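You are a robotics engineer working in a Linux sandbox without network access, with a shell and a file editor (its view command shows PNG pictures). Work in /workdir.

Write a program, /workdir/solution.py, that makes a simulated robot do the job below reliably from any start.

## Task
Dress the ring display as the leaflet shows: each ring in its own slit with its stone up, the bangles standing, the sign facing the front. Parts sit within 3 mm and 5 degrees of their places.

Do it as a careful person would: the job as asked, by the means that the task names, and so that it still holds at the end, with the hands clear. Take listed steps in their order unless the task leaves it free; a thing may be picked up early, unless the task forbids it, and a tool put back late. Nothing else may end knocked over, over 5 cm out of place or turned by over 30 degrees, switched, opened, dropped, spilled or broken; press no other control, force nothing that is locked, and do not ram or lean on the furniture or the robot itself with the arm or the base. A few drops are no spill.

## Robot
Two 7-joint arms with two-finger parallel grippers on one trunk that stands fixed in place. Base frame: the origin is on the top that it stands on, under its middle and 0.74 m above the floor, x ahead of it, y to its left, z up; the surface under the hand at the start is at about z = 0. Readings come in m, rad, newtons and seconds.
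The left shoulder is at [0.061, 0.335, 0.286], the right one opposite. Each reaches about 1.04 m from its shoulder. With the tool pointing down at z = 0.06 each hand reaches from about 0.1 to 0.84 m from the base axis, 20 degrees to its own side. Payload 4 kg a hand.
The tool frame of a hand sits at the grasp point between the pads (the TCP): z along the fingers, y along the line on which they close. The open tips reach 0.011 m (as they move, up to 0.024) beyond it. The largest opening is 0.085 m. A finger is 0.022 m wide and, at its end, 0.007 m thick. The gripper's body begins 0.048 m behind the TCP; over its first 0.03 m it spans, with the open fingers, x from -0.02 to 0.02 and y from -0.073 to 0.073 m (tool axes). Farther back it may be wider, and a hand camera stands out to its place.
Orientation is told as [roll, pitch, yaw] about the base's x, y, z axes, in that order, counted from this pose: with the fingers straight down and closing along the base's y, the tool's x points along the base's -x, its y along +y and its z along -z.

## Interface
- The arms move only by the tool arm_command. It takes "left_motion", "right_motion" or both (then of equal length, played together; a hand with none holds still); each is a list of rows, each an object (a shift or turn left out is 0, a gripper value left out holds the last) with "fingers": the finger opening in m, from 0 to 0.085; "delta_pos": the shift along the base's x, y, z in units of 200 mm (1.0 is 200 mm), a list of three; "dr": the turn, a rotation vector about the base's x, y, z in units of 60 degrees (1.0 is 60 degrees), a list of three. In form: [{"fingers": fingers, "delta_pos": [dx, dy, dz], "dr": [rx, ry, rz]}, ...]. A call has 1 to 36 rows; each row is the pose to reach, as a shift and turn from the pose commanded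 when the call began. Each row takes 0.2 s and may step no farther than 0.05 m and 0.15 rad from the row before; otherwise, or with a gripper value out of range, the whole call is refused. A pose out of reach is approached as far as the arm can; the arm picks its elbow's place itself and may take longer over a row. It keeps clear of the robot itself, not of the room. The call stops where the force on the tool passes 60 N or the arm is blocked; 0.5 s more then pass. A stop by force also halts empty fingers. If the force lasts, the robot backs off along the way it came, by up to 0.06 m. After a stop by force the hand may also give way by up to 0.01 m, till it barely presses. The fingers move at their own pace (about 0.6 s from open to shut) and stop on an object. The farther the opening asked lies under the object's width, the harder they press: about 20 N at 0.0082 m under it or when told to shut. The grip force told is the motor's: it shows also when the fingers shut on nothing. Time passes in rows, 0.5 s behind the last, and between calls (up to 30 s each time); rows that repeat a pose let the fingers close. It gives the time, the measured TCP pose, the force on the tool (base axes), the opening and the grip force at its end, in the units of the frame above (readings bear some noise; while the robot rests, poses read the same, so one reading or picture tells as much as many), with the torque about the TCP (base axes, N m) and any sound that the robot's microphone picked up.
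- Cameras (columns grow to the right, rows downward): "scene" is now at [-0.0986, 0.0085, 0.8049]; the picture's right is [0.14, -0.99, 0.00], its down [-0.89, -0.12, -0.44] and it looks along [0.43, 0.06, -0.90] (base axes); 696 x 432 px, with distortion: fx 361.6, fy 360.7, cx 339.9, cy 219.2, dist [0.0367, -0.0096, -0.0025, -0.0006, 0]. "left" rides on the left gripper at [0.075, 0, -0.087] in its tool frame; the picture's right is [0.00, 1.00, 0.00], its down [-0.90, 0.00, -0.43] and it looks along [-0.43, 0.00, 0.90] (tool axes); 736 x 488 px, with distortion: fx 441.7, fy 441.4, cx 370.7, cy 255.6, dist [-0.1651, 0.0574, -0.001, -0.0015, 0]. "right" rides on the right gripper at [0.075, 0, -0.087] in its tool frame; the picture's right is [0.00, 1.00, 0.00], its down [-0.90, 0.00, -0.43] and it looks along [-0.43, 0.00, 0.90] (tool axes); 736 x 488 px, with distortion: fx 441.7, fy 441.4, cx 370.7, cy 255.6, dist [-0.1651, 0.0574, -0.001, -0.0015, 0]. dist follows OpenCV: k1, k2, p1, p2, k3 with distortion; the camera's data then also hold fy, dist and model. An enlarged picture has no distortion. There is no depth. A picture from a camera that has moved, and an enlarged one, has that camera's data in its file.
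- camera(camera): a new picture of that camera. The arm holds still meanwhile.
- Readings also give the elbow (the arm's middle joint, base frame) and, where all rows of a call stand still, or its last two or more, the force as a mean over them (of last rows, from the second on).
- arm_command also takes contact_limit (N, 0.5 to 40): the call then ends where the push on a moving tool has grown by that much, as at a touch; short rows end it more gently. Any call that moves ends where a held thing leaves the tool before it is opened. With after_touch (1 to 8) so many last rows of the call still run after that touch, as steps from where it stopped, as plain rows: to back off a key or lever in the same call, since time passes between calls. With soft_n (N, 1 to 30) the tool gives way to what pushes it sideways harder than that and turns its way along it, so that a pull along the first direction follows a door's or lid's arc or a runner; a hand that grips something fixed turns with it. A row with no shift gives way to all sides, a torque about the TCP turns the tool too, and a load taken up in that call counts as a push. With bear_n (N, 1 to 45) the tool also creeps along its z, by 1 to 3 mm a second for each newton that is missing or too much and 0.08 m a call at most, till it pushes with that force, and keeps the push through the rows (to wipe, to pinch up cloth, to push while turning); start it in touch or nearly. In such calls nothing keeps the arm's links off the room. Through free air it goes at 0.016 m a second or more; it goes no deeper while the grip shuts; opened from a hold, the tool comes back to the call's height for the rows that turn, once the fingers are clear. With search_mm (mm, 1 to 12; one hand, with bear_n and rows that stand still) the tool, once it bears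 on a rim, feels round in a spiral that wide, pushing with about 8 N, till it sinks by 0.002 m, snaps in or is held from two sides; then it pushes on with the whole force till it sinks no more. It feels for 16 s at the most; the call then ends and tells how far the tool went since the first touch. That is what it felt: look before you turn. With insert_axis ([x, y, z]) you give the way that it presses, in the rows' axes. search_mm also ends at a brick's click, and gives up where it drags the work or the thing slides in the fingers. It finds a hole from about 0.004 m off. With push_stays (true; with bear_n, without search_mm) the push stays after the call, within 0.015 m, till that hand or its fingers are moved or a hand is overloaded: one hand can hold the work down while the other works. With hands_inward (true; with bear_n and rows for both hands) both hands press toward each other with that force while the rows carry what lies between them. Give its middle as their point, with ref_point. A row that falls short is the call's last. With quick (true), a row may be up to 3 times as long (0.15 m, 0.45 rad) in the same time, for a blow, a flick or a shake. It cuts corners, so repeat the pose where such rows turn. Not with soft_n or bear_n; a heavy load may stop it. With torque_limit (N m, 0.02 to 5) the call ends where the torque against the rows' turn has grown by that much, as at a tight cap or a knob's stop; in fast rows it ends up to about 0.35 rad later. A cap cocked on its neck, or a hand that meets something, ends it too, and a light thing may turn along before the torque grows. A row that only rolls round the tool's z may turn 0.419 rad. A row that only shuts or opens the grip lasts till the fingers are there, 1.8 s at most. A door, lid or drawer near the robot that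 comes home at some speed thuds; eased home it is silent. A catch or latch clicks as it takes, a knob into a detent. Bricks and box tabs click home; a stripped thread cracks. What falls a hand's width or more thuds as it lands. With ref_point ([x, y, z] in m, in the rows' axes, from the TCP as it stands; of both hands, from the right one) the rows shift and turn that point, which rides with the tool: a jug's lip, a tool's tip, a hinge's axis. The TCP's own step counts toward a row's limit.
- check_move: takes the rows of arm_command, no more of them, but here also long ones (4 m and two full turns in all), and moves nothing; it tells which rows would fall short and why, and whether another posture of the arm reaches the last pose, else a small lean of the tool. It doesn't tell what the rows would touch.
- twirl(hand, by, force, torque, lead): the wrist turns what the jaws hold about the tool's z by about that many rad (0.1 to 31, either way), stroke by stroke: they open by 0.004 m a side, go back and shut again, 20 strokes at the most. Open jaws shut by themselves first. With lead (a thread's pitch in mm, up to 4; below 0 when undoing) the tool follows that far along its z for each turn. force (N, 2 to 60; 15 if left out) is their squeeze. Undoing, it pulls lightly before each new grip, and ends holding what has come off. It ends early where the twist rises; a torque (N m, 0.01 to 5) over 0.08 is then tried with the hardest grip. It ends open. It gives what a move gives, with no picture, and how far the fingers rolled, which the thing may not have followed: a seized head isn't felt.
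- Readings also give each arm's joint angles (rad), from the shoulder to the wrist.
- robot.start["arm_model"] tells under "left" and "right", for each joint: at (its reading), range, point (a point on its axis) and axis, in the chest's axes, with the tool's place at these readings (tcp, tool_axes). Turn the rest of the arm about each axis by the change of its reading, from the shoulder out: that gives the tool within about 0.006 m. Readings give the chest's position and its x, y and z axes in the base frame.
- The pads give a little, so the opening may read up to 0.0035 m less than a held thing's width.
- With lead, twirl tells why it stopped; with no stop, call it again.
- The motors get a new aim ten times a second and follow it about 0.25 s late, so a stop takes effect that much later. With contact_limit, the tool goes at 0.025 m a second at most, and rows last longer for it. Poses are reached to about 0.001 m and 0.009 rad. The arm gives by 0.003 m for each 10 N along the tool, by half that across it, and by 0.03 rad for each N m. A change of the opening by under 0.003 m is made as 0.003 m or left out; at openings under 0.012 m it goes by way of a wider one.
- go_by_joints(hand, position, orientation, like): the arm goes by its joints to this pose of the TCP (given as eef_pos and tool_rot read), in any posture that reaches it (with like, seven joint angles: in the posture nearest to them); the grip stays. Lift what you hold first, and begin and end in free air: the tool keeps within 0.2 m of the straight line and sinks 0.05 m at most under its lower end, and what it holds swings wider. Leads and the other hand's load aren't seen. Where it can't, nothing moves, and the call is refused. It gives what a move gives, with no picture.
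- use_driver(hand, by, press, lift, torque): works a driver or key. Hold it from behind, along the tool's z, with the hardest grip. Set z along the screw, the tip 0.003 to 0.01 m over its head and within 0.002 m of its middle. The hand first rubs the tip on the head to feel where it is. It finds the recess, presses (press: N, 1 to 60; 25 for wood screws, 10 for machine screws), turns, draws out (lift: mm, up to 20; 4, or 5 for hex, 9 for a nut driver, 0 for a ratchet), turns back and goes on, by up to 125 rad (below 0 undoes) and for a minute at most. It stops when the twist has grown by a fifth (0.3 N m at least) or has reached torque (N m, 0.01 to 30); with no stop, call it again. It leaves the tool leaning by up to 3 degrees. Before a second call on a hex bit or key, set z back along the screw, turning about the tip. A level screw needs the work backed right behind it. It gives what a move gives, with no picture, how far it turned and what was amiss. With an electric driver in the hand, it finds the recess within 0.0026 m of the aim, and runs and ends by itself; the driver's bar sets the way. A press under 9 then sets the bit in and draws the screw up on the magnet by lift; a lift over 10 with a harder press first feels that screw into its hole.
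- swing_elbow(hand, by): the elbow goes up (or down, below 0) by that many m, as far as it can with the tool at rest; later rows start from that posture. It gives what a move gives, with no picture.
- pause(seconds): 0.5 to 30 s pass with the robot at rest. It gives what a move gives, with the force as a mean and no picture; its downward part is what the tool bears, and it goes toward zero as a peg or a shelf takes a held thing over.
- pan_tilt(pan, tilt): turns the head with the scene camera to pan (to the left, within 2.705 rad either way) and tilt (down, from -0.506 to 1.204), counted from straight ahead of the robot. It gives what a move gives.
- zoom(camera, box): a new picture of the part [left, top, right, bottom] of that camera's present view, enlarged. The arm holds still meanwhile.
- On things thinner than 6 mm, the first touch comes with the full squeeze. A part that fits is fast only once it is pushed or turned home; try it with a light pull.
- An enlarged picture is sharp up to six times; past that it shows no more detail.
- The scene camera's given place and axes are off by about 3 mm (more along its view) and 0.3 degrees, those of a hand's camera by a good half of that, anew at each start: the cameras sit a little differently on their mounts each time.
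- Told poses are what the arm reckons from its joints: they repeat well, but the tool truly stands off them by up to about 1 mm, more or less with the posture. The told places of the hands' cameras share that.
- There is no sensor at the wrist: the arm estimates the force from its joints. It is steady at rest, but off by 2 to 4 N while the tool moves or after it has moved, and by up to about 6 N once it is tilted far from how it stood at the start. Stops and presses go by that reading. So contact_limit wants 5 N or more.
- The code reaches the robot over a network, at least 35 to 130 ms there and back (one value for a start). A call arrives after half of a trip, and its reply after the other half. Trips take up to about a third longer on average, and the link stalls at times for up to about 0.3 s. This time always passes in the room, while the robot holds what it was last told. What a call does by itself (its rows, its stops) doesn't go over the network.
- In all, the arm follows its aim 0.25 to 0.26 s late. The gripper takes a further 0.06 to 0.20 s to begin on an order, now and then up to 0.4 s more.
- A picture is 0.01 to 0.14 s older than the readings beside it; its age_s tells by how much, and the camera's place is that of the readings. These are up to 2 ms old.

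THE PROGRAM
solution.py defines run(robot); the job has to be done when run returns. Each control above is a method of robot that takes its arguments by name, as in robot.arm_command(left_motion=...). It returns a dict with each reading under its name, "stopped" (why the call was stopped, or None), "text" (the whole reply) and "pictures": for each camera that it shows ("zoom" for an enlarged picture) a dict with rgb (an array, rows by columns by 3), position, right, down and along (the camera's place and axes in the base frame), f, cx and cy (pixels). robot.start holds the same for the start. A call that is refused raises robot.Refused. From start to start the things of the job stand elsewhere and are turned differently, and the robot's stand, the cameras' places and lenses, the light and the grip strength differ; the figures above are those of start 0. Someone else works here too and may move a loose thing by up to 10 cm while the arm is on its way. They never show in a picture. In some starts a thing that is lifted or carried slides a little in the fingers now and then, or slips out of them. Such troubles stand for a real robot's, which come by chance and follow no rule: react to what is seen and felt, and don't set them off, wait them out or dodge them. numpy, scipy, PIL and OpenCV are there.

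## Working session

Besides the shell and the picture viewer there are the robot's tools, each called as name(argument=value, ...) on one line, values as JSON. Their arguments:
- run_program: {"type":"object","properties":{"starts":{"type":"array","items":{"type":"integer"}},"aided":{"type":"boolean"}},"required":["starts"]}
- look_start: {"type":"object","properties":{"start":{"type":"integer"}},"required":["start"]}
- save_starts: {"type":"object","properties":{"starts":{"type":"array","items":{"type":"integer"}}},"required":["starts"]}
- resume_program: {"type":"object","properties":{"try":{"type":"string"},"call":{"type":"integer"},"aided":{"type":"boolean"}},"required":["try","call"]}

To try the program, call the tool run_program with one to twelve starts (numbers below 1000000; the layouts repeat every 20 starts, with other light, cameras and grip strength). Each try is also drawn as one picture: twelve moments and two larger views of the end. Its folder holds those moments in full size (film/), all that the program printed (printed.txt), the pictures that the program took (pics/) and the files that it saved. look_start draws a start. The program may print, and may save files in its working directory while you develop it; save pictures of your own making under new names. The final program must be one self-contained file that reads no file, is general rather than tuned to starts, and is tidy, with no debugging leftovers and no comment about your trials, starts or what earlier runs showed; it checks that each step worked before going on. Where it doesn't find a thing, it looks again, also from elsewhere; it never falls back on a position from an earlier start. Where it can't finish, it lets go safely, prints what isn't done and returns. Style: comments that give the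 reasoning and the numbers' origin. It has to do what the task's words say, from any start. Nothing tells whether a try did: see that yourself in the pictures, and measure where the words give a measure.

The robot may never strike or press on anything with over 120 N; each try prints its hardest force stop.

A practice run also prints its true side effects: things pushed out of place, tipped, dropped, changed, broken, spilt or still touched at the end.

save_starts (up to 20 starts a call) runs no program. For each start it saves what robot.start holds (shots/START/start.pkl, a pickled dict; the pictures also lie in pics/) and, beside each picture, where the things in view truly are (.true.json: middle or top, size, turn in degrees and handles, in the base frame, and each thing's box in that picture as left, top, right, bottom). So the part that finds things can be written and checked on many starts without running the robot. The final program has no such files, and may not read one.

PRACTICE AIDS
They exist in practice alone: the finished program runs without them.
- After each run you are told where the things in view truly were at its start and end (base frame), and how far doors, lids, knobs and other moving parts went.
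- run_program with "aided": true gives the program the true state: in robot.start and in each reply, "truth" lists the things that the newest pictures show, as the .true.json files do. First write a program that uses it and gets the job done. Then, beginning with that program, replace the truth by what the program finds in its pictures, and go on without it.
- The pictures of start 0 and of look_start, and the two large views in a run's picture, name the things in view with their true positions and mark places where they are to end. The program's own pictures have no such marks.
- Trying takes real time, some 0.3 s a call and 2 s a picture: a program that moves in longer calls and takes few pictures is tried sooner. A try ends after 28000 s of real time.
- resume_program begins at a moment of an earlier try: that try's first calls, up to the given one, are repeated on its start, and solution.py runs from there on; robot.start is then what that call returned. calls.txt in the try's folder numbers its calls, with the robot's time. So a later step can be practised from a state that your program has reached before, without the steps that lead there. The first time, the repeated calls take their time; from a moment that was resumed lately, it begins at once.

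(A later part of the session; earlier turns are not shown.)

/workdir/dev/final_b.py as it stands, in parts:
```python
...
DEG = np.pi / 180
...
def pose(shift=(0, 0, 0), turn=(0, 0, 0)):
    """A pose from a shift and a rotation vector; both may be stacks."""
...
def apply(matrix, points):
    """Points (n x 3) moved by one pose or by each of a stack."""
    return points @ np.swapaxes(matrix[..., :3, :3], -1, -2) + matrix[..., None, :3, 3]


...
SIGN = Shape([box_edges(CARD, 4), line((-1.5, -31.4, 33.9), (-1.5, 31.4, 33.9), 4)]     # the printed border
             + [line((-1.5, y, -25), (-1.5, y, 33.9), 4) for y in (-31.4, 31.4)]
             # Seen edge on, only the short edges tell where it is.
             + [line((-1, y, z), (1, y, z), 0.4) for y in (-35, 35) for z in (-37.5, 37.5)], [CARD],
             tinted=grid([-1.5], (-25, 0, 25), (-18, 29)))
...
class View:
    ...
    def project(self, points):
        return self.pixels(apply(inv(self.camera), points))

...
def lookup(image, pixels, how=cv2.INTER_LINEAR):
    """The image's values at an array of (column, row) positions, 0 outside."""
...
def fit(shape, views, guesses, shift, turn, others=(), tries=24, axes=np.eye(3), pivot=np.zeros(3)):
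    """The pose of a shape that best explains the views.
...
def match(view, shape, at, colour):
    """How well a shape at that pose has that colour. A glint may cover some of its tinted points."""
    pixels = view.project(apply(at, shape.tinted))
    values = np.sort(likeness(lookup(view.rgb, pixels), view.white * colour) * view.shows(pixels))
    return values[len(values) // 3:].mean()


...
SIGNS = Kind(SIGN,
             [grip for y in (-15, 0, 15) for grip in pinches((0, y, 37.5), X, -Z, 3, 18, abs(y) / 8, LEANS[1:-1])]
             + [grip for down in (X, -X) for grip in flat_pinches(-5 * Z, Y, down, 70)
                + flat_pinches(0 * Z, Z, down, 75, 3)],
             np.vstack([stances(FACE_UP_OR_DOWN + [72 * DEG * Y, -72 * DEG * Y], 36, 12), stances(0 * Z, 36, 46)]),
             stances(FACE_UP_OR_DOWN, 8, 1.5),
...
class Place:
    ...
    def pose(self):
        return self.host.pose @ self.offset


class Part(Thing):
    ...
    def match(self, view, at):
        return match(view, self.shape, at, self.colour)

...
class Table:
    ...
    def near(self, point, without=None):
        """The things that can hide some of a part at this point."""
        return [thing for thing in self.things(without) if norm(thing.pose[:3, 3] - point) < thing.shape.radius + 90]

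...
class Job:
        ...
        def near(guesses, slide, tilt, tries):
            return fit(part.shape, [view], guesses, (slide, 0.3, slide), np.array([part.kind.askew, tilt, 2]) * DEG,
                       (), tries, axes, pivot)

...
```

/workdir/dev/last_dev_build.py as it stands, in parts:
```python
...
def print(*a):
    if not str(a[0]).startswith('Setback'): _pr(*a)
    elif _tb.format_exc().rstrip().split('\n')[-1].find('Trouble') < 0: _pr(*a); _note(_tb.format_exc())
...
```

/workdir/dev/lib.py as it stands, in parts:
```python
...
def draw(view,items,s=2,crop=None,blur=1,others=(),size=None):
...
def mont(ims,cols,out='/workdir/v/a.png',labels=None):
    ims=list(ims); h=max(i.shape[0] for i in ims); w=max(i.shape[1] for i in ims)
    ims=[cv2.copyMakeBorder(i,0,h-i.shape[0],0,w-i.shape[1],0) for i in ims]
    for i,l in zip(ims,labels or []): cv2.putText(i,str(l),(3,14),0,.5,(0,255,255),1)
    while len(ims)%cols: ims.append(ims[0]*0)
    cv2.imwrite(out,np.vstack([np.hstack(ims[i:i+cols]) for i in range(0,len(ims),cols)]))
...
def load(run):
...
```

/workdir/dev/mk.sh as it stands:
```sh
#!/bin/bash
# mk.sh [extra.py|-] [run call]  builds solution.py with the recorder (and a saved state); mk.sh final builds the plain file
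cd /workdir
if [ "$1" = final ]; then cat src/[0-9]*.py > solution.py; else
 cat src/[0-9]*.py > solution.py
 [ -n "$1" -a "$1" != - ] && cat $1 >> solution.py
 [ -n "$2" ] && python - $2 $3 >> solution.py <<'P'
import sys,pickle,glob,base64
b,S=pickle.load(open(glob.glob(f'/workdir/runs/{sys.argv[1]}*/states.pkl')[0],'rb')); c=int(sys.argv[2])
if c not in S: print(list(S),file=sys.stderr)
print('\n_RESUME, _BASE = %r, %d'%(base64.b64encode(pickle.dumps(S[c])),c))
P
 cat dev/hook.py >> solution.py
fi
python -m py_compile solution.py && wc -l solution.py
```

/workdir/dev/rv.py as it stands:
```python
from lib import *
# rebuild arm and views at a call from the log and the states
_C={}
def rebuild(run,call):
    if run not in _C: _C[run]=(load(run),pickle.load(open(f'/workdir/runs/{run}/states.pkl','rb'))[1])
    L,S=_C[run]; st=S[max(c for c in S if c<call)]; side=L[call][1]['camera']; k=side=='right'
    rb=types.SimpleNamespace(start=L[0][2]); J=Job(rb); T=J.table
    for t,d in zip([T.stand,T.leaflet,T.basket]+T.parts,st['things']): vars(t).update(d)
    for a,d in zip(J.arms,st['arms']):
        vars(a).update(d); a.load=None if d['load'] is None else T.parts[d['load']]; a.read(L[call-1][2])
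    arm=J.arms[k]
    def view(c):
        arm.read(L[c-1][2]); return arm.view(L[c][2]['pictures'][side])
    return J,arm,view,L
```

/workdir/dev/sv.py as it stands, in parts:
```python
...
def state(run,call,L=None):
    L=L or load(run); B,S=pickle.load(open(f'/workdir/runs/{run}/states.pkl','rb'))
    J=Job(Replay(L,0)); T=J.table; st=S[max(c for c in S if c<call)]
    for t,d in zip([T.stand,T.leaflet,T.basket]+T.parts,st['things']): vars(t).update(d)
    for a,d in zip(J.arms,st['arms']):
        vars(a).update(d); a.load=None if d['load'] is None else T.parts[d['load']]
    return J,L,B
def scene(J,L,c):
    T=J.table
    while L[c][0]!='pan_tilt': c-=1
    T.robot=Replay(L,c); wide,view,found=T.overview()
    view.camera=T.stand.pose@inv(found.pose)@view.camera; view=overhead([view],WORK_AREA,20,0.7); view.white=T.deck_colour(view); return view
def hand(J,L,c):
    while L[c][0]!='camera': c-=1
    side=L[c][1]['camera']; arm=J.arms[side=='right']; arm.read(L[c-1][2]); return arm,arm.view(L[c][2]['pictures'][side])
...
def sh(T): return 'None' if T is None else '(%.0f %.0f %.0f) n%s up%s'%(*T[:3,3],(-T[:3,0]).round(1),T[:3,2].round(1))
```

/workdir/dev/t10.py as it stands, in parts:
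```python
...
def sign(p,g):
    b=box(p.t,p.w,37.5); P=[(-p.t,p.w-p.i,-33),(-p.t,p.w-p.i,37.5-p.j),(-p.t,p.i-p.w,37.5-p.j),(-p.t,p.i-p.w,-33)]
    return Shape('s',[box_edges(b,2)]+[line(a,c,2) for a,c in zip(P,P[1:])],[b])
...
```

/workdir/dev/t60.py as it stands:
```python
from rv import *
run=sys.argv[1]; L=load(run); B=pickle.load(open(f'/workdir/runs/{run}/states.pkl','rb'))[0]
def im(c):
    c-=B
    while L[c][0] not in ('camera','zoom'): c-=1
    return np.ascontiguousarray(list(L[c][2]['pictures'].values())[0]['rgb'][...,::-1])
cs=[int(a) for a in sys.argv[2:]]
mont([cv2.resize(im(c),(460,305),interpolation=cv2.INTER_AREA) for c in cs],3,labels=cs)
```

```bash
cd /workdir; python3 - <<'E'
import pickle
f=open('runs/041_start130/log.pkls','rb'); L=[]
while True:
    try: L.append(pickle.load(f))
    except EOFError: break
for i in range(905,922):
    n,kw,r=L[i]
    if n=='arm_command':
        m=kw.get('right_motion')
        print(i,n,len(m),m[-1],kw.get('contact_limit'),'->',r['right_eef_pos'],r['right_wrist_force'],r['right_finger_gap'],r['right_finger_force'],r['stopped'])
    else: print(i,n)
E
cd dev; python3 t60.py 041_start130 905 910 921 934 774 799
```

```text
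905 arm_command 3 {'delta_pos': [0.14844785927480417, 0.0018704671225097157, -0.24409101375422496], 'dr': [0.0004854413639263222, -0.001190440188902846, 0.002107811501289566]} None -> [0.3472, -0.0191, 0.0631] [-2.6, 0.3, -1.6] 0.0853 0.0 None
906 pause
907 camera
908 arm_command 15 {'delta_pos': [-0.0004901064328393546, 0.00015242845176206997, -0.14717940536032573], 'dr': [0.00024205349561691241, -0.00047578990535199954, 0.00023841363111751966]} 6 -> [0.3467, -0.0197, 0.0354] [0.3, 0.1, 2.6] 0.0853 1.5 None
909 arm_command 1 {'delta_pos': [-2.955857780762017e-14, -5.719869022868807e-15, 0.030028036852381455], 'dr': [-3.662207758032494e-29, 4.6011601607934794e-29, -4.3082737636684493e-19]} None -> [0.3469, -0.0195, 0.0394] [0.2, 0.4, -0.4] 0.0853 0.0 None
910 arm_command 1 {'fingers': 0.0} None -> [0.3448, -0.017, 0.0488] [-8.8, 0.4, 18.2] 0.0372 28.6 None
911 arm_command 1 {'fingers': 0.085} None -> [0.3447, -0.0161, 0.0553] [-2.4, -1.1, -2.6] 0.0848 0.0 None
912 arm_command 3 {'delta_pos': [6.249888077263676e-05, 3.7812141481907704e-07, 0.12499998437498683], 'dr': [-9.792535034498002e-23, -7.448826475431398e-21, -1.6020647991540326e-18]} None -> [0.3463, -0.0199, 0.0645] [-1.5, 0.1, -2.8] 0.0848 0.1 None
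913 check_move
914 arm_command 14 {'delta_pos': [0.07919697338628623, 0.0013737247706146682, 0.1595723494438721], 'dr': [-0.0006326186305752117, 0.0004349362223476151, -1.5843308525434894]} None -> [0.3622, -0.0193, 0.0965] [-2.5, -0.2, -3.3] 0.0848 0.0 None
915 arm_command 13 {'delta_pos': [0.07100173498219363, 0.001453935831262463, 0.07534557105540812], 'dr': [-0.0009451505312946072, 0.0007880577240350262, -1.4145910609568588]} None -> [0.3759, -0.0193, 0.111] [-2.8, 0.4, -2.0] 0.0848 0.1 None
916 arm_command 1 {'fingers': 0.085} None -> [0.3763, -0.0191, 0.1122] [-2.6, -0.1, -2.1] 0.0848 0.1 None
917 pause
918 camera
919 check_move
920 swing_elbow
921 arm_command 14 {'delta_pos': [0.018467911113701517, -1.0024357169647795, 0.8446795151472526], 'dr': [-0.00018630835367112244, -0.00018821914896879574, 1.4912501474535906]} None -> [0.3799, -0.2197, 0.2804] [-0.2, 1.6, -2.4] 0.0848 0.1 None
```

View /workdir/v/a.png

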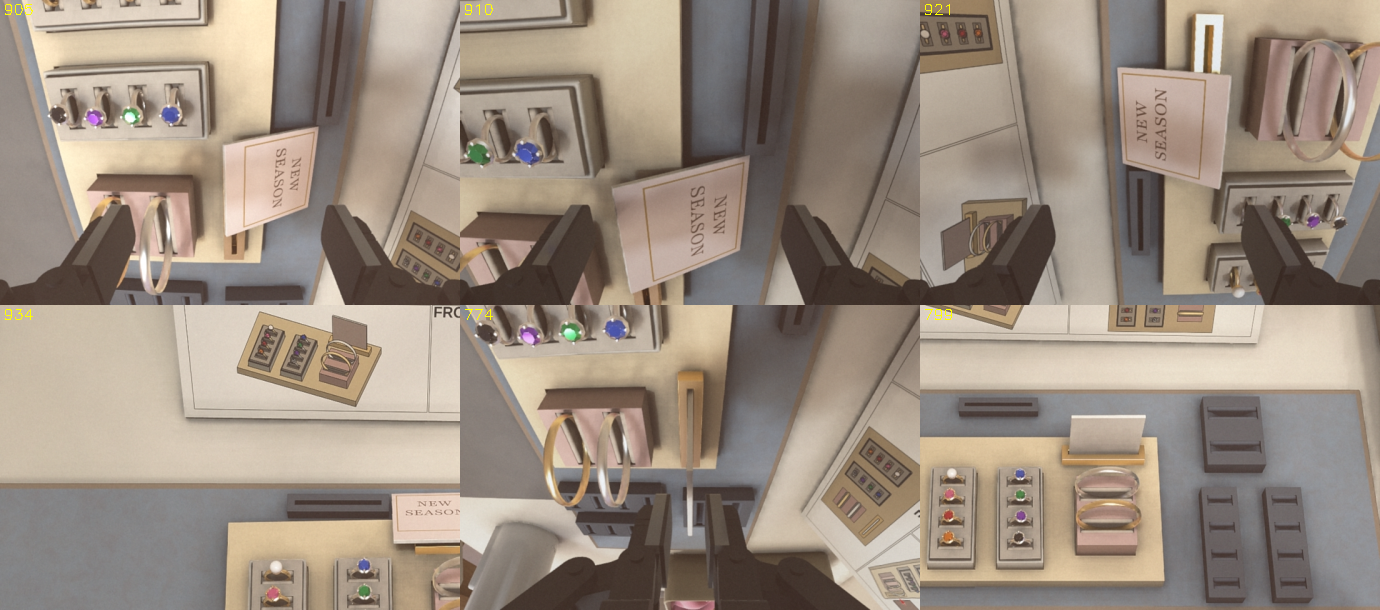

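```bash
cd /workdir; sed -n '1,352p' src/30_vision.py
```

```text
# ---------------------------------------------------------------- vision

BLURS = (12, 8, 5, 3, 1.8, 1)   # px; a fit goes from coarse to fine
CLUTTER = 0.3                   # the edge support that a wrong pose gets by chance
BORDER = np.array([40, 20])     # px; straightening a barrel-shaped picture pushes its rim outward
TINT = 0.25                     # the right colour counts about as much as a clear outline


class View:
    """A picture as an ideal pinhole camera at a known pose would have taken it."""

    def __init__(self, rgb, usable, camera, focal, centre):
        self.rgb, self.usable, self.camera, self.focal = rgb, usable, camera, focal
        self.centre = np.array(centre, float)
        self.white = None   # the colour that the deck's top has for this camera
        self.fields = {}

    @classmethod
    def of(cls, picture, camera=None):
        if camera is None:
            camera = told_camera(picture)
        rgb, focal = picture["rgb"], picture["f"]
        centre = np.array([picture["cx"], picture["cy"]])
        usable = np.full(rgb.shape[:2], 255, np.uint8)
        if "dist" in picture:
            lens = np.array([[focal, 0, centre[0]], [0, picture["fy"], centre[1]], [0, 0, 1]])
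            centre = centre + BORDER
            ideal = np.array([[focal, 0, centre[0]], [0, focal, centre[1]], [0, 0, 1]])
            maps = cv2.initUndistortRectifyMap(lens, np.array(picture["dist"], float), None, ideal,
                                               tuple(rgb.shape[1::-1] + 2 * BORDER), cv2.CV_32FC1)
            rgb = cv2.remap(rgb, *maps, cv2.INTER_CUBIC, borderMode=cv2.BORDER_REPLICATE)
            usable = cv2.remap(usable, *maps, cv2.INTER_NEAREST)
        return cls(rgb, cv2.erode(usable, np.ones((5, 5)), borderValue=0), camera, focal, centre)

    @property
    def eye(self):
        return self.camera[:3, 3]

    @property
    def lens(self):
        return np.array([[self.focal, 0, self.centre[0]], [0, self.focal, self.centre[1]], [0, 0, 1]])

    def pixels(self, local):
        """Where points in the camera's own frame show."""
        return local[..., :2] / np.maximum(local[..., 2:], 1) * self.focal + self.centre

    def project(self, points):
        return self.pixels(apply(inv(self.camera), points))

    def rays(self, pixels):
        flat = (pixels - self.centre) / self.focal
        return np.concatenate([flat, np.ones_like(flat[..., :1])], -1) @ self.camera[:3, :3].T

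    def at_height(self, pixels, z):
        rays = self.rays(pixels)
        return self.eye + rays * (z - self.eye[2])[..., None] / np.minimum(rays[..., 2:], -0.05)

    def shows(self, pixels):
        return lookup(self.usable, pixels, cv2.INTER_NEAREST) > 0

    def blank(self, points, margin=3):
        """Leave out the part of the picture that a convex body covers."""
        local = apply(inv(self.camera), points)
        if local[:, 2].min() > 5:
            hull = cv2.convexHull(np.clip(self.pixels(local), -9999, 9999).astype(np.int32))
            cv2.fillConvexPoly(self.usable, hull, 0)
            cv2.polylines(self.usable, [hull], True, 0, 2 * margin)

    @cached_property
    def edgels(self):
        """Edge points, found to a part of a pixel, with their doubled direction."""
        # Logarithms make an edge in the hand's shadow count like one in the light.
        image = cv2.GaussianBlur(np.log(self.rgb.astype(np.float32) + 20), (0, 0), 0.9)
        gx, gy = (cv2.Scharr(image, -1, dx, 1 - dx, scale=1 / 32) for dx in (1, 0))
        tensor = cv2.GaussianBlur(np.dstack([(gx * gx - gy * gy).sum(2), 2 * (gx * gy).sum(2)]), (0, 0), 0.6)
        strength = np.sqrt(cv2.magnitude(tensor[..., 0].copy(), tensor[..., 1].copy()))
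        grain = max(2.5 * np.median(strength), 0.006)
        rows, columns = np.nonzero((strength > 0.6 * grain) & (self.usable > 0))
        doubled, here = unit(tensor[rows, columns]), strength[rows, columns]
        heading = np.arctan2(doubled[:, 1], doubled[:, 0]) / 2
        across = np.stack([np.cos(heading), np.sin(heading)], 1)
        where = np.stack([columns, rows], 1)
        before, after = lookup(strength, where - across), lookup(strength, where + across)
        ridge = (here > before) & (here >= after)
        offset = 0.5 * (before - after)[ridge] / (before - 2 * here + after)[ridge]
        # The soft rim of a shadow does not stand out from the slope beside it.
        beside = np.minimum(lookup(strength, where - 3 * across), lookup(strength, where + 3 * across))
        weight = 1 / (1 + (grain / np.maximum(here - beside, 1e-4)[ridge]) ** 3)
        return where[ridge] + across[ridge] * offset[:, None], doubled[ridge] * weight[:, None]

    def keeping(self, which):
        rest = View(self.rgb, self.usable.copy(), self.camera, self.focal, self.centre)
        rest.edgels, rest.white = [values[which] for values in self.edgels], self.white
        return rest

    def edges(self, blur):
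        """The edgels blurred so that a clear line peaks at 1, as a map of doubled directions."""
        if blur not in self.fields:
            self.fields[blur] = spread_edgels(*self.edgels, self.usable.shape, blur)
        return self.fields[blur]


def overhead(views, area, z, grain):
    """One view, looking straight down with `grain` mm a pixel, of the area (x0, y0, x1, y1)
    at height z, put together from views that were all taken from the same place."""
    eye = views[0].eye
    width, height = int((area[3] - area[1]) / grain), int((area[2] - area[0]) / grain)
    camera = pose(eye)
    camera[:3, :3] = np.column_stack([-Y, -X, -Z])
    whole = View(None, None, camera, (eye[2] - z) / grain, (np.array(area[:1:-1]) - eye[1::-1]) / grain)
    total, weights = np.zeros((height, width, 3), np.float32), np.zeros((height, width, 1), np.float32)
    for view in views:
        warp = view.lens @ view.camera[:3, :3].T @ camera[:3, :3] @ inv(whole.lens)
        # Each fades out toward its rim, so that unlike exposures leave no seam.
        fade = cv2.distanceTransform(view.usable, cv2.DIST_L2, 3).clip(0, 40) ** 2
        rgb, fade = (cv2.warpPerspective(image, warp, (width, height), flags=how | cv2.WARP_INVERSE_MAP)
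                     for image, how in ((view.rgb, cv2.INTER_CUBIC), (fade, cv2.INTER_LINEAR)))
        total += rgb * fade[..., None]
        weights += fade[..., None]
    whole.rgb = (total / np.maximum(weights, 1e-3)).round().astype(np.uint8)
    whole.white = views[0].white
    whole.usable = cv2.erode((weights[..., 0] > 4).astype(np.uint8), np.ones((5, 5)), borderValue=0)
    return whole


def told_camera(picture):
    camera = pose(np.array(picture["position"]) * 1000)
    axes = np.column_stack([picture[axis] for axis in ("right", "down", "along")])
    camera[:3, :3] = Rotation.from_matrix(axes).as_matrix()
    return camera


def lookup(image, pixels, how=cv2.INTER_LINEAR):
    """The image's values at an array of (column, row) positions, 0 outside."""
    flat = np.clip(pixels, -9, 30000).astype(np.float32).reshape(-1, 2)
    count = len(flat)
    grid = np.resize(flat, (count // 1024 + 1, 1024, 2))    # OpenCV limits a map's width
    values = cv2.remap(image, grid, None, how)
    return values.reshape((-1,) + image.shape[2:])[:count].reshape(pixels.shape[:-1] + image.shape[2:])


def spread_edgels(where, doubled, shape, blur):
    height, width = shape
    image = np.zeros((height * width, 2), np.float32)
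    where = np.clip(where, 0, (width - 1.01, height - 1.01))
    whole, part = where.astype(int), where % 1
    for step in itertools.product((0, 1), repeat=2):
        share = np.where(step, part, 1 - part).prod(1)
        np.add.at(image, (whole + step) @ (1, width), (doubled * share[:, None]).astype(np.float32))
    image = cv2.GaussianBlur(image.reshape(height, width, 2), (0, 0), blur) * np.float32(2.6 * blur)
    return image / np.maximum(norm(image, axis=2, keepdims=True) / np.float32(1.3), 1)


def agreement(edges, normals):
    """How well edge map values back up lines with these normals; 0 from 30 degrees off."""
    nx, ny = normals[..., 0], normals[..., 1]
    along = edges[..., 0] * (nx * nx - ny * ny) + edges[..., 1] * 2 * nx * ny
    return np.maximum(2 * along - np.hypot(edges[..., 0], edges[..., 1]), 0)


class Sighting:
    """A shape's edges as one view would show them, at each of a stack of poses."""

    def __init__(self, view, shape, poses, others=()):
        self.view, self.shape = view, shape
        eyes = apply(inv(poses), view.eye[None])
        points, planes = shape.outline(eyes)
        # An edge that only just peeps out would borrow the support of the edge before it.
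        aside = 0.09 * norm(eyes, axis=-1, keepdims=True) * planes
        self.behind = shape.hides(points, eyes + aside, own=True) | shape.hides(points, eyes - aside, own=True)
        world = apply(poses, points)
        for other in others:
            into = inv(other.pose)
            self.behind |= other.shape.hides(apply(into, world), apply(into, view.eye[None]))
        self.seen = ~self.behind & view.shows(view.project(world))

    def drawn(self, poses):
        """Each edge point's pixel, its normal in the picture, and how many px it moves along
        that normal with a shift and turn of the shape in its own frame."""
        view = self.view
        to_camera = inv(view.camera) @ poses
        points, planes = self.shape.outline(apply(inv(poses), view.eye[None]))
        local = apply(to_camera, points)
        normals = (planes @ np.swapaxes(to_camera[:, :3, :3], 1, 2))[..., :2]
        length = norm(normals, axis=-1, keepdims=True) + 1e-9
        slopes = np.concatenate([planes, np.cross(points, planes)], -1)
        slopes *= view.focal / (np.maximum(local[..., 2:], 1) * length)
        return view.pixels(local), normals / length, slopes

    def measure(self, poses, blur):
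        """Each edge point's support, the way to the edge near it in px, and its slopes."""
        pixels, normals, slopes = self.drawn(poses)
        probes = pixels + np.array([-blur, 0, blur])[:, None, None, None] * normals
        before, here, after = agreement(lookup(self.view.edges(blur), probes), normals)
        # For a blurred line the probes' centroid lies at 0.55 of the way to it.
        way = blur * (after - before) / (before + here + after + 0.05) / 0.55
        return np.minimum(here, 1) * self.seen, way, slopes


@dataclass
class Fit:
    pose: np.ndarray
    quality: float      # mean support of the edges that should show, 0 to 1
    coverage: float     # the share of the shape's edges that should show, summed over views
    evenness: float     # 1 if the support is spread all round; 0 if it is that of some straight edge or corner
    score: float


def evenness(sighting, at, support, seen):
    if not support.any():
        return 0
    pixels, normals = (values[0] @ (1, 1j) for values in sighting.drawn(at[None])[:2])
    # Support along one line gives 1 for the first; that along two sides of a square, 0.6 for the second.
    one_way = abs(np.average(normals ** 2, weights=support))
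    one_side = abs(np.average(pixels, weights=support) - pixels[seen].mean()) / (pixels[seen].std() + 1e-6)
    return np.clip(min(1 - one_way, 0.65 - one_side) / 0.3, 0, 1)


def fit(shape, views, guesses, shift, turn, others=(), tries=24, axes=np.eye(3), pivot=np.zeros(3)):
    """The pose of a shape that best explains the views.

    shift and turn tell how far off a guess may be at its pivot, along and about the axes.
    Many tries start about the guesses and slide down ever less blurred edge maps. Blur
    merges neighbouring edges, so at each step the worse tries start anew near the better.
    """
    guesses = np.reshape(guesses, (-1, 4, 4))
    slack = np.concatenate([np.broadcast_to(shift, 3), np.broadcast_to(turn, 3)])
    scale = max(view.focal / norm(view.eye - guesses[0, :3, 3]) for view in views)
    reach = scale * max(slack[:3].max(), slack[3:].max() * shape.radius / 2)
    blurs = [blur for blur in BLURS if blur <= max(0.7 * reach, 3)]
    random = np.random.default_rng(0)
    poses = origins = guesses

    def strain():
        turns = rotvec(poses @ inv(origins))
        return np.hstack([((poses - origins) @ (*pivot, 1))[:, :3] @ axes, turns @ axes]) / slack

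    for blur in blurs:
        which = np.arange(max(tries, len(poses))) % len(poses)
        jitter = random.normal(size=(len(which), 6)) * slack * min(0.9, 2.5 * blur / reach)
        jitter[:len(poses)] = 0
        poses = nudged(poses[which] @ pose(pivot), jitter[:, :3] @ axes.T, jitter[:, 3:] @ axes.T) @ pose(-pivot)
        origins = origins[which]
        sightings = [Sighting(view, shape, poses, others) for view in views]
        # Neighbouring points err together: a view is worth some 40 separate ones.
        worth = 40 / len(shape.points) / (0.4 * blur) ** 2
        for _ in range(4):
            prior = np.zeros((len(poses), 6, 6))
            prior[:, :3, :3] = prior[:, 3:, 3:] = axes.T @ poses[:, :3, :3]
            prior[:, :3, 3:] = prior[:, :3, :3] @ np.cross(np.eye(3), pivot).T
            prior /= slack[:, None]
            matrix = np.swapaxes(prior, 1, 2) @ prior
            pull = -np.swapaxes(prior, 1, 2) @ strain()[..., None]
            for sighting in sightings:
                support, way, slopes = sighting.measure(poses, blur)
                weighted = np.swapaxes(slopes * (worth * support)[..., None], 1, 2)
                matrix, pull = matrix + weighted @ slopes, pull + weighted @ way[..., None]
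            step = np.linalg.solve(matrix, pull)[..., 0]
            poses = poses @ pose(step[:, :3], step[:, 3:])
        supports = [sighting.measure(poses, blur)[0] for sighting in sightings]
        backed = sum(support.mean(1) for support in supports)
        shown = sum(sighting.seen.mean(1) for sighting in sightings)
        scores = backed - CLUTTER * shown - 0.003 * (strain() ** 2).sum(1)
        # Tries that have met count once.
        order = np.argsort(-scores)
        marks = apply(poses[order], corners(shape.bounds))
        met = norm(marks[:, None] - marks, axis=3).max(2) < 0.5 * blur / scale
        order = order[~np.tril(met, -1).any(1)][:len(poses) // 2]
        poses, origins = poses[order], origins[order]
    best = order[0]
    even = max(evenness(sighting, poses[0], support[best], sighting.seen[best])
               for sighting, support in zip(sightings, supports))
    return Fit(poses[0], backed[best] / max(shown[best], 0.05), shown[best], even, scores[best])


def unexplained(view, things):
    """The view without the edgels that these things account for."""
    where, doubled = view.edgels
    tree, keep = KDTree(where), np.ones(len(where), bool)
    for thing in things:
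        sighting = Sighting(view, thing.shape, thing.pose[None])
        pixels, normals, _ = (values[sighting.seen] for values in sighting.drawn(thing.pose[None]))
        pairs = KDTree(pixels).sparse_distance_matrix(tree, 15, output_type="ndarray")
        point, edgel = pairs["i"], pairs["j"]
        keep[edgel[(abs(np.sum((where[edgel] - pixels[point]) * normals[point], 1)) < 2.2)
                   & (agreement(unit(doubled[edgel]), normals[point]) > 0.5)]] = False
    return view.keeping(keep)


def steady(view, earlier):
    """Which edgels of a view an earlier one has in the same place."""
    where, doubled = view.edgels
    return np.sum(lookup(earlier.edges(1), where) * unit(doubled), 1) > 0.12


def likeness(rgb, colour):
    """How like a colour, or the likest of several, the values are, from 0 to 1. Shade matters less than hue."""
    ratios = np.log((rgb[..., None, :] + np.float32(5)) / np.float32(colour + 5))
    shade = ratios.mean(-1, keepdims=True)
    return np.exp(-(((ratios - 0.7 * shade) / 0.2) ** 2).sum(-1)).max(-1)


def match(view, shape, at, colour):
    """How well a shape at that pose has that colour. A glint may cover some of its tinted points."""
    pixels = view.project(apply(at, shape.tinted))
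    values = np.sort(likeness(lookup(view.rgb, pixels), view.white * colour) * view.shows(pixels))
    return values[len(values) // 3:].mean()


def sweep(shape, view, stances, blur, colour=None):
    """Poses of a shape that an overhead view hints at, the likeliest first.

    The shape's edges slide over the view in each stance (a turn and a height). They are
    drawn anew for each tile of the view, since a thing's sides show more toward the rim.
    """
    stride, (height, width) = max(int(0.8 * blur), 2), view.usable.shape
    scale = view.focal / view.eye[2] / stride
    size = int(view.eye[2] / 6 * scale)
    margin = size + int(3 * shape.radius * scale)
    # One map for each of twelve edge directions, an empty one for hidden points, one for colour.
    edges = view.edges(blur)[::stride, ::stride]
    maps = [np.minimum(agreement(edges, np.float32([np.cos(angle), np.sin(angle)])), 1) - np.float32(CLUTTER)
            for angle in np.arange(12) * np.pi / 12]
    maps.append(0 * maps[0])
    if colour is not None:
        maps.append(np.float32(TINT) * likeness(view.rgb[::stride, ::stride], view.white * colour))
    maps = np.pad(maps, ((0, 0), (margin, margin), (margin, margin)), constant_values=-CLUTTER)
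    windows = sliding_window_view(maps, (size, size), (1, 2))

    def slid(which, pixels):
        places = np.clip(np.round(pixels / stride).astype(int) + margin - size // 2, 0,
                         np.array(windows.shape[2:0:-1]) - 1)
        return np.array([windows[one, at[:, 1], at[:, 0]].mean(0) for one, at in zip(which, places)])

    hints = []
    for corner in itertools.product(range(0, width // stride, size), range(0, height // stride, size)):
        poses = stances.copy()
        poses[:, :3, 3] = view.at_height((np.array(corner) + size // 2) * stride, stances[:, 2, 3])
        sighting = Sighting(view, shape, poses)
        pixels, normals, _ = sighting.drawn(poses)
        directions = np.round(np.arctan2(normals[..., 1], normals[..., 0]) * 12 / np.pi).astype(int) % 12
        scores = slid(np.where(sighting.behind, 12, directions), pixels)
        if colour is not None:
            scores += slid([13] * len(poses), view.project(apply(poses, shape.tinted)))
        best = scores.max(0)
        for row, column in np.argwhere((best == cv2.dilate(best, np.ones((9, 9)))) & (best > 0)):
            hint = stances[scores[:, row, column].argmax()].copy()
            hint[:3, 3] = view.at_height((np.array(corner) + (column, row)) * stride, hint[2, 3])
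            hints.append((best[row, column], hint))
    return [hint for _, hint in sorted(hints, key=lambda scored: -scored[0])]
```

```bash
cd /workdir; cat dev/sv.py dev/t64.py dev/t62.py; cat src/80_planner.py
```

```text
from rv import *
class Replay:
    def __init__(s,L,c): s.L,s.c,s.start=L,c,L[0][2]
    def __getattr__(s,n):
        def f(**k):
            while s.L[s.c][0]!=n: s.c+=1
            s.c+=1; return s.L[s.c-1][2]
        return f
def state(run,call,L=None):
    L=L or load(run); B,S=pickle.load(open(f'/workdir/runs/{run}/states.pkl','rb'))
    J=Job(Replay(L,0)); T=J.table; st=S[max(c for c in S if c<call)]
    for t,d in zip([T.stand,T.leaflet,T.basket]+T.parts,st['things']): vars(t).update(d)
    for a,d in zip(J.arms,st['arms']):
        vars(a).update(d); a.load=None if d['load'] is None else T.parts[d['load']]
    return J,L,B
def scene(J,L,c):
    T=J.table
    while L[c][0]!='pan_tilt': c-=1
    T.robot=Replay(L,c); wide,view,found=T.overview()
    view.camera=T.stand.pose@inv(found.pose)@view.camera; view=overhead([view],WORK_AREA,20,0.7); view.white=T.deck_colour(view); return view
def hand(J,L,c):
    while L[c][0]!='camera': c-=1
    side=L[c][1]['camera']; arm=J.arms[side=='right']; arm.read(L[c-1][2]); return arm,arm.view(L[c][2]['pictures'][side])
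def truth(L,c):
    while L[c][0]!='camera': c-=1
    tr=L[c][2].get('truth') or []; tr=tr['things'] if isinstance(tr,dict) else tr
    return [((np.array(x['centre'])*1000).round().tolist(),x['tilt']) for x in tr if 'sign' in x['name']]
def sh(T): return 'None' if T is None else '(%.0f %.0f %.0f) n%s up%s'%(*T[:3,3],(-T[:3,0]).round(1),T[:3,2].round(1))
from sv import *
import os
from PIL import Image
def pic(f):
    j=json.load(open(f[:-4]+'.json')); j['rgb']=np.array(Image.open(f).convert('RGB')); return j
def one(d):
    fs=sorted(glob.glob(d+'/pics/*_zoom.png'),key=lambda f:int(os.path.basename(f).split('_')[0])); out=[]
    for which,some in (('first',fs[:8]),('last',fs[-8:])):
        v=overhead([View.of(pic(f)) for f in some],WORK_AREA,20,0.7); T=Table(None); sign=T.parts[-1]
        if which=='first':
            f=fit(STAND,[v],sweep(DECK,v,pose(DECK_TOP*Z,np.arange(-45,46,5)[:,None]*DEG*Z),8)[:3],5,DEG); st=f.pose
        T.stand.pose=st; v.white=T.deck_colour(v)
        seat=st@pose(SIGNS.homes[0]) if which=='first' else sign.place.pose
        if which=='last':
            for p in T.parts[:-1]: p.pose=p.place.pose
        F=[fit(SIGN,[v],seat@db,0.8,5*DEG,T.near(seat[:3,3],sign),12) for db in SIGNS.doubles]
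        sc=np.array([f.score-0.015*apart(seat,f.pose)[1] for f in F])
        # the other way about: believed upside down
        out.append('%s %.2f(%d) raw%.2f q%.2f c%.2f'%(which[0],sc[0]-sc[1:].max(),sc[1:].argmax()+1,F[0].score-F[2].score,F[0].quality,F[0].coverage))
    return os.path.basename(d)[9:]+' '+' '.join(out)
if __name__=='__main__':
    from multiprocessing import Pool
    R=Pool(4).map(one,sorted(glob.glob('/workdir/runs/029*')+glob.glob('/workdir/runs/034*')+glob.glob('/workdir/runs/035*')))
    for a,b in zip(R[::2],R[1::2]): print(a,'|',b)
from sv import *
import re
run=sys.argv[1]; L=load(run)
ev=open(f'/workdir/runs/{run}/events.txt').read().split('\n')
cs=[(int(l.split()[0]),'SURVEY' in l,l) for l in ev if 'SURVEY' in l or 'SEARCHED' in l]
J,_,B=state(run,cs[1][0],L); bg=unexplained(scene(J,L,cs[0][0]-B),J.table.parts[:-1])
drops=[int(l.split()[0]) for l in ev if 'DROPPED' in l]
def one(x):
    c,sc,l=x; J,_,B=state(run,c,L); T=J.table; sign=T.parts[-1]; t=time.time()
    if drops and c>drops[0]: sign.last=pose((340,-30,95))
    was=sign.pose
    if sc:
        v=scene(J,L,c-B); sign.pose=None; T.search(v,bg)
    else:
        x,y=map(float,l.split()[3:5]); arm,v=hand(J,L,c-B); sign.pose=None; v=overhead([v],(x-220,y-220,x+220,y+220),20,0.7); T.search(v)
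    return c,sc,sh(sign.pose),time.time()-t,draw(v,[(SIGN,sign.pose if sign.pose is not None else pose((350,-50,20)))],crop=25,size=230)
if __name__=='__main__':
    from multiprocessing import Pool
    R=Pool(4).map(one,cs[1:int(sys.argv[2])])
    for r in R: print(r[0],r[1],r[2],'%.0fs'%r[3])
    mont([r[4] for r in R],6,labels=[r[0] for r in R])
# ---------------------------------------------------------------- choosing grips

DETOUR = 14     # the cost of having to take a part twice; a plain grip and put cost about 3


@dataclass
class Plan:
    """How an arm takes a part and where it brings it: to a place, or to the other hand's grip."""
    arm: Arm
    grip: Grip
    goal: np.ndarray        # the part's pose there
    cost: float
    place: Place = None
    next_grip: Grip = None


def hand_room(tools, gap, obstacles):
    """The room round a hand at these poses. It is taken 2 mm back, since it may well end
    near the ground, but not near a wall."""
    return clearance(placed_boxes(tools @ pose(-2 * Z), hand_boxes(gap)), obstacles, 5)


def opening(tool, width, obstacles):
    """As wide an opening round a part as its neighbours allow."""
    gaps = [min(width + 2 * spare, OPEN) for spare in (6, 5, 4, 3, 2)]
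    rooms = [hand_room(tool[None], gap, obstacles)[0] for gap in gaps]
    return next(gap for gap, room in zip(gaps, rooms) if room > min(2.5, rooms[-1] - 0.4))


class Planner:
    def __init__(self, table, arms):
        self.table, self.arms = table, arms

    def rate(self, part, poses, grips, steepest=45 * DEG):
        """The cost of each arm's holding the part at each pose by each grip; inf where it cannot."""
        tools = (poses[:, None] @ np.array([grip.tool for grip in grips])).reshape(-1, 4, 4)
        widths = np.tile([grip.width for grip in grips], len(poses))
        lean = angle_between(tools[:, :3, 2], -Z)
        costs = np.full((len(self.arms), len(tools)), np.inf)
        upright = lean < steepest
        if upright.any():
            costs[:, upright] = [arm.effort(tools[upright]) + (lean[upright] / (15 * DEG)) ** 2 for arm in self.arms]
        obstacles, possible = self.table.obstacles(part), np.isfinite(costs).any(0)
        for width in set(widths[possible]):
            which = possible & (widths == width)
            room = hand_room(tools[which], width + 4, obstacles)
            costs[:, which] += np.where(room > 1 - part.daring, 1.5 * (5 - room), np.inf)
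        return costs.reshape(len(self.arms), len(poses), len(grips))

    def plan(self, part):
        """The best way on for a part: to its place, else to the other hand, else to a refuge, else None."""
        holding = [arm.load is part for arm in self.arms]
        if any(holding):
            arm = self.arms[holding.index(True)]
            grips, taking = [Grip(inv(arm.hold), arm.gap)], np.where(holding, 0, np.inf)[:, None]
        else:
            grips = [self.table.suited(part, grip) for grip in part.kind.grips]
            # An arm that is at work goes on, unless the other does clearly better.
            taking = (self.rate(part, part.pose[None], grips)[:, 0] + [grip.cost for grip in grips]
                      + [[2 * arm.parked] for arm in self.arms])
            best = np.argsort(taking.min(0))[:min(np.isfinite(taking).any(0).sum(), 80)]
            grips, taking = [grips[index] for index in best], taking[:, best]
        if not grips:
            return None
        plans = [self.direct(part, grips, taking, [part.place])] if self.table.ready(part) else []
        if plans and plans[0] and plans[0].cost < DETOUR:
            return plans[0]
        if plans:
            plans.append(self.handover(part, grips, taking))
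        plans.append(self.direct(part, grips, taking, self.refuges(part)))
        return min(filter(None, plans), key=lambda plan: plan.cost, default=None)

    def direct(self, part, grips, taking, places):
        if not places:
            return None
        turns = part.kind.turns
        goals = np.vstack([nudged(place.pose, place.drop * Z) @ turns for place in places])
        costs = self.rate(part, goals, grips) + taking[:, None]
        costs += np.repeat([place.cost for place in places], len(turns))[:, None]
        # A bangle keeps the side up that it came with, if that is easy.
        costs += np.minimum(angle_between(goals[:, :3, 2], Z) / (4 * DEG), 3)[:, None]
        if np.isinf(costs).all():
            return None
        arm, goal, grip = np.unravel_index(costs.argmin(), costs.shape)
        return Plan(self.arms[arm], grips[grip], goals[goal], costs.min(), places[goal // len(turns)])

    def handover(self, part, grips, taking):
        seconds = [grip for grip in part.kind.grips if not grip.flat and grip.cost < 8]
        goals = nudged(part.place.pose, part.place.drop * Z) @ part.kind.turns
        putting = self.rate(part, goals, seconds).min(1) + [grip.cost for grip in seconds]
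        ways = [np.array([grip.tool[:3, 2] for grip in some]) for some in (grips, seconds)]
        # The hands meet in a V of about a right angle.
        spread = (angle_between(ways[0][:, None], ways[1]) - np.pi / 2) / (30 * DEG)
        costs = taking[:, :, None] + putting[::-1, None] + np.where(abs(spread) < 1, 2 * spread ** 2, np.inf)
        for rank in np.argsort(costs, axis=None)[:min(np.isfinite(costs).sum(), 300)]:
            giver, first, second = np.unravel_index(rank, costs.shape)
            meeting = self.meeting(part, giver, grips[first], seconds[second])
            if meeting is not None:
                return Plan(self.arms[giver], grips[first], meeting, costs.flat[rank] + DETOUR, None, seconds[second])
        return None

    def meeting(self, part, giver, first, second):
        """A pose in the air at which one hand can take the part from the other, or None.
        The hands form a V, each leaning toward its own side."""
        ways = first.tool[:3, 2], second.tool[:3, 2]
        hands = [placed_boxes(grip.tool, hand_boxes(grip.width + 9)) for grip in (first, second)]
        if clearance(hands[0][None], hands[1], 5)[0] < 2.5:
            return None
        up, left = -unit(ways[0] + ways[1]), unit(ways[1] - ways[0]) * np.sign(self.arms[giver].shoulder[1])
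        level = np.eye(4)
        level[:3, :3] = [np.cross(left, up), left, up]
        poses = np.array([pose((x, y, z), turn * DEG * Z) @ level for x in (260, 310, 360) for y in (-70, 0, 70)
                          for z in (90, 120, 160, 200) for turn in (-25, 0, 25)])
        costs = self.rate(part, poses, [first, second], 65 * DEG)
        costs = costs[giver, :, 0] + costs[1 - giver, :, 1] + poses[:, 2, 3] / 40
        # Both hands need room to come and go.
        obstacles = self.table.obstacles(part)
        for grip in (first, second):
            costs[clearance(placed_boxes(poses @ grip.tool, hand_boxes(OPEN)), obstacles, 20) < 15] = np.inf
        return poses[costs.argmin()] if np.isfinite(costs).any() else None

    def open_spots(self, part):
        """The points on the felt that have most room round them."""
        spots = apply(self.table.stand.pose, grid(range(-50, 101, 25), range(-300, 301, 25), [FELT]))
        room = clearance(placed_boxes(pose(spots + 3 * Z), box(1, 1, 1)[None]), self.table.clutter(part), 110)
        room -= 0.03 * norm(spots[:, :2] - HUB, axis=1)
        return spots[np.argsort(-room)[:3]]

    def refuges(self, part):
        """Where a part can wait: in a free slot of its holder, or lying in the open on the felt."""
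        stand = self.table.stand
        slots = [replace(seat, cost=DETOUR) for seat in self.table.seats(part)
                 if seat.host is stand and part.kind.homes and seat is not part.place]
        spots = [inv(stand.pose) @ pose(spot) @ rest for spot in self.open_spots(part) for rest in part.kind.rests]
        return slots + [Place(stand, spot, cost=2 * DETOUR) for spot in spots
                        if self.table.vacant(part, stand.pose @ spot)]
```

```bash
cd /workdir; cat dev/rv.py | head -40; dev/mk.sh final; cat > dev/t65.py <<'E'
from sv import *
run='041_start130'; L=load(run); ims=[]
def show(T,sign,v,at,tag):
    F=[fit(SIGN,[v],at@db,1.5,5*DEG,T.near(at[:3,3],sign),24) for db in SIGNS.doubles]
    print(tag,sh(at)); 
    print('   ',' '.join('%.2f/%.2f'%(f.score,f.quality) for f in F))
    px=v.project(apply(F[0].pose,SIGN.tinted)); print('    colour',(np.median(lookup(v.rgb,px),0)/v.white).round(2), 'm',sign.match(v,F[0].pose))
    ims.append(draw(v,[(SIGN,F[0].pose)],crop=25,size=300))
for c,h in ((697,0),(712,1),(716,1),(788,0),(738,1),(749,1)):
    J,_,B=state(run,c+8,L); T=J.table; sign=T.parts[-1]
    at={697:None,712:None,716:None}.get(c,None)
    R=lambda p,e: pose(p,Rotation.from_euler('xyz',e,True).as_rotvec())
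    at={697:R((376.2,-46.5,17.9),(0,-76,0)),712:R((376.2,-46.5,17.9),(0,-76,0)),716:R((376.2,-46.5,17.9),(0,-76,0)),788:sign.place.pose,738:R((360.3,-70,90),(19,-37.8,121.7)),749:R((360.3,-70,90),(19,-37.8,121.7))}[c]
    v=hand(J,L,c-B)[1] if h else scene(J,L,c-B)
    show(T,sign,v,at,c)
mont(ims,3)
E
cd dev; python3 t65.py; cp final_b.py ../solution.py
```

```text
from lib import *
# rebuild arm and views at a call from the log and the states
_C={}
def rebuild(run,call):
    if run not in _C: _C[run]=(load(run),pickle.load(open(f'/workdir/runs/{run}/states.pkl','rb'))[1])
    L,S=_C[run]; st=S[max(c for c in S if c<call)]; side=L[call][1]['camera']; k=side=='right'
    rb=types.SimpleNamespace(start=L[0][2]); J=Job(rb); T=J.table
    for t,d in zip([T.stand,T.leaflet,T.basket]+T.parts,st['things']): vars(t).update(d)
    for a,d in zip(J.arms,st['arms']):
        vars(a).update(d); a.load=None if d['load'] is None else T.parts[d['load']]; a.read(L[call-1][2])
    arm=J.arms[k]
    def view(c):
        arm.read(L[c-1][2]); return arm.view(L[c][2]['pictures'][side])
    return J,arm,view,L
2025 solution.py
697 (376 -46 18) n[-0.2 -0.  -1. ] up[-1.  -0.   0.2]
    0.21/0.75 0.11/0.66 0.21/0.75 0.11/0.66 0.20/0.63 0.09/0.52 0.25/0.64 0.07/0.45
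    colour [1.12 1.15 1.32] m 0.9767459
712 (376 -46 18) n[-0.2 -0.  -1. ] up[-1.  -0.   0.2]
    0.20/0.78 0.13/0.65 0.20/0.78 0.13/0.65 0.19/0.61 0.10/0.47 0.30/0.80 0.09/0.48
    colour [1.11 1.09 1.17] m 0.91202813
716 (376 -46 18) n[-0.2 -0.  -1. ] up[-1.  -0.   0.2]
    0.18/0.86 0.09/0.60 0.18/0.86 0.09/0.60 0.18/0.61 0.05/0.49 0.27/0.75 0.06/0.57
    colour [0.92 0.84 0.91] m 0.9045217
788 (320 -68 63) n[-1. -0. -0.] up[0. 0. 1.]
    0.12/0.50 0.05/0.41 0.12/0.50 0.05/0.40 0.15/0.74 0.08/0.57 0.15/0.74 0.08/0.57
    colour [0.84 0.77 0.86] m 0.84372014
738 (360 -70 90) n[ 0.4 -0.7 -0.6] up[ 0.6 -0.3  0.7]
    0.09/0.64 0.04/0.53 0.09/0.64 0.04/0.53 0.07/0.44 0.05/0.43 0.15/0.61 0.04/0.40
    colour [0.82 0.77 0.84] m 0.8805725
749 (360 -70 90) n[ 0.4 -0.7 -0.6] up[ 0.6 -0.3  0.7]
    0.10/0.57 0.11/0.58 0.10/0.57 0.11/0.58 0.10/0.57 0.11/0.58 0.10/0.57 0.11/0.58
    colour [0.89 0.91 0.99] m 0.8860238
```

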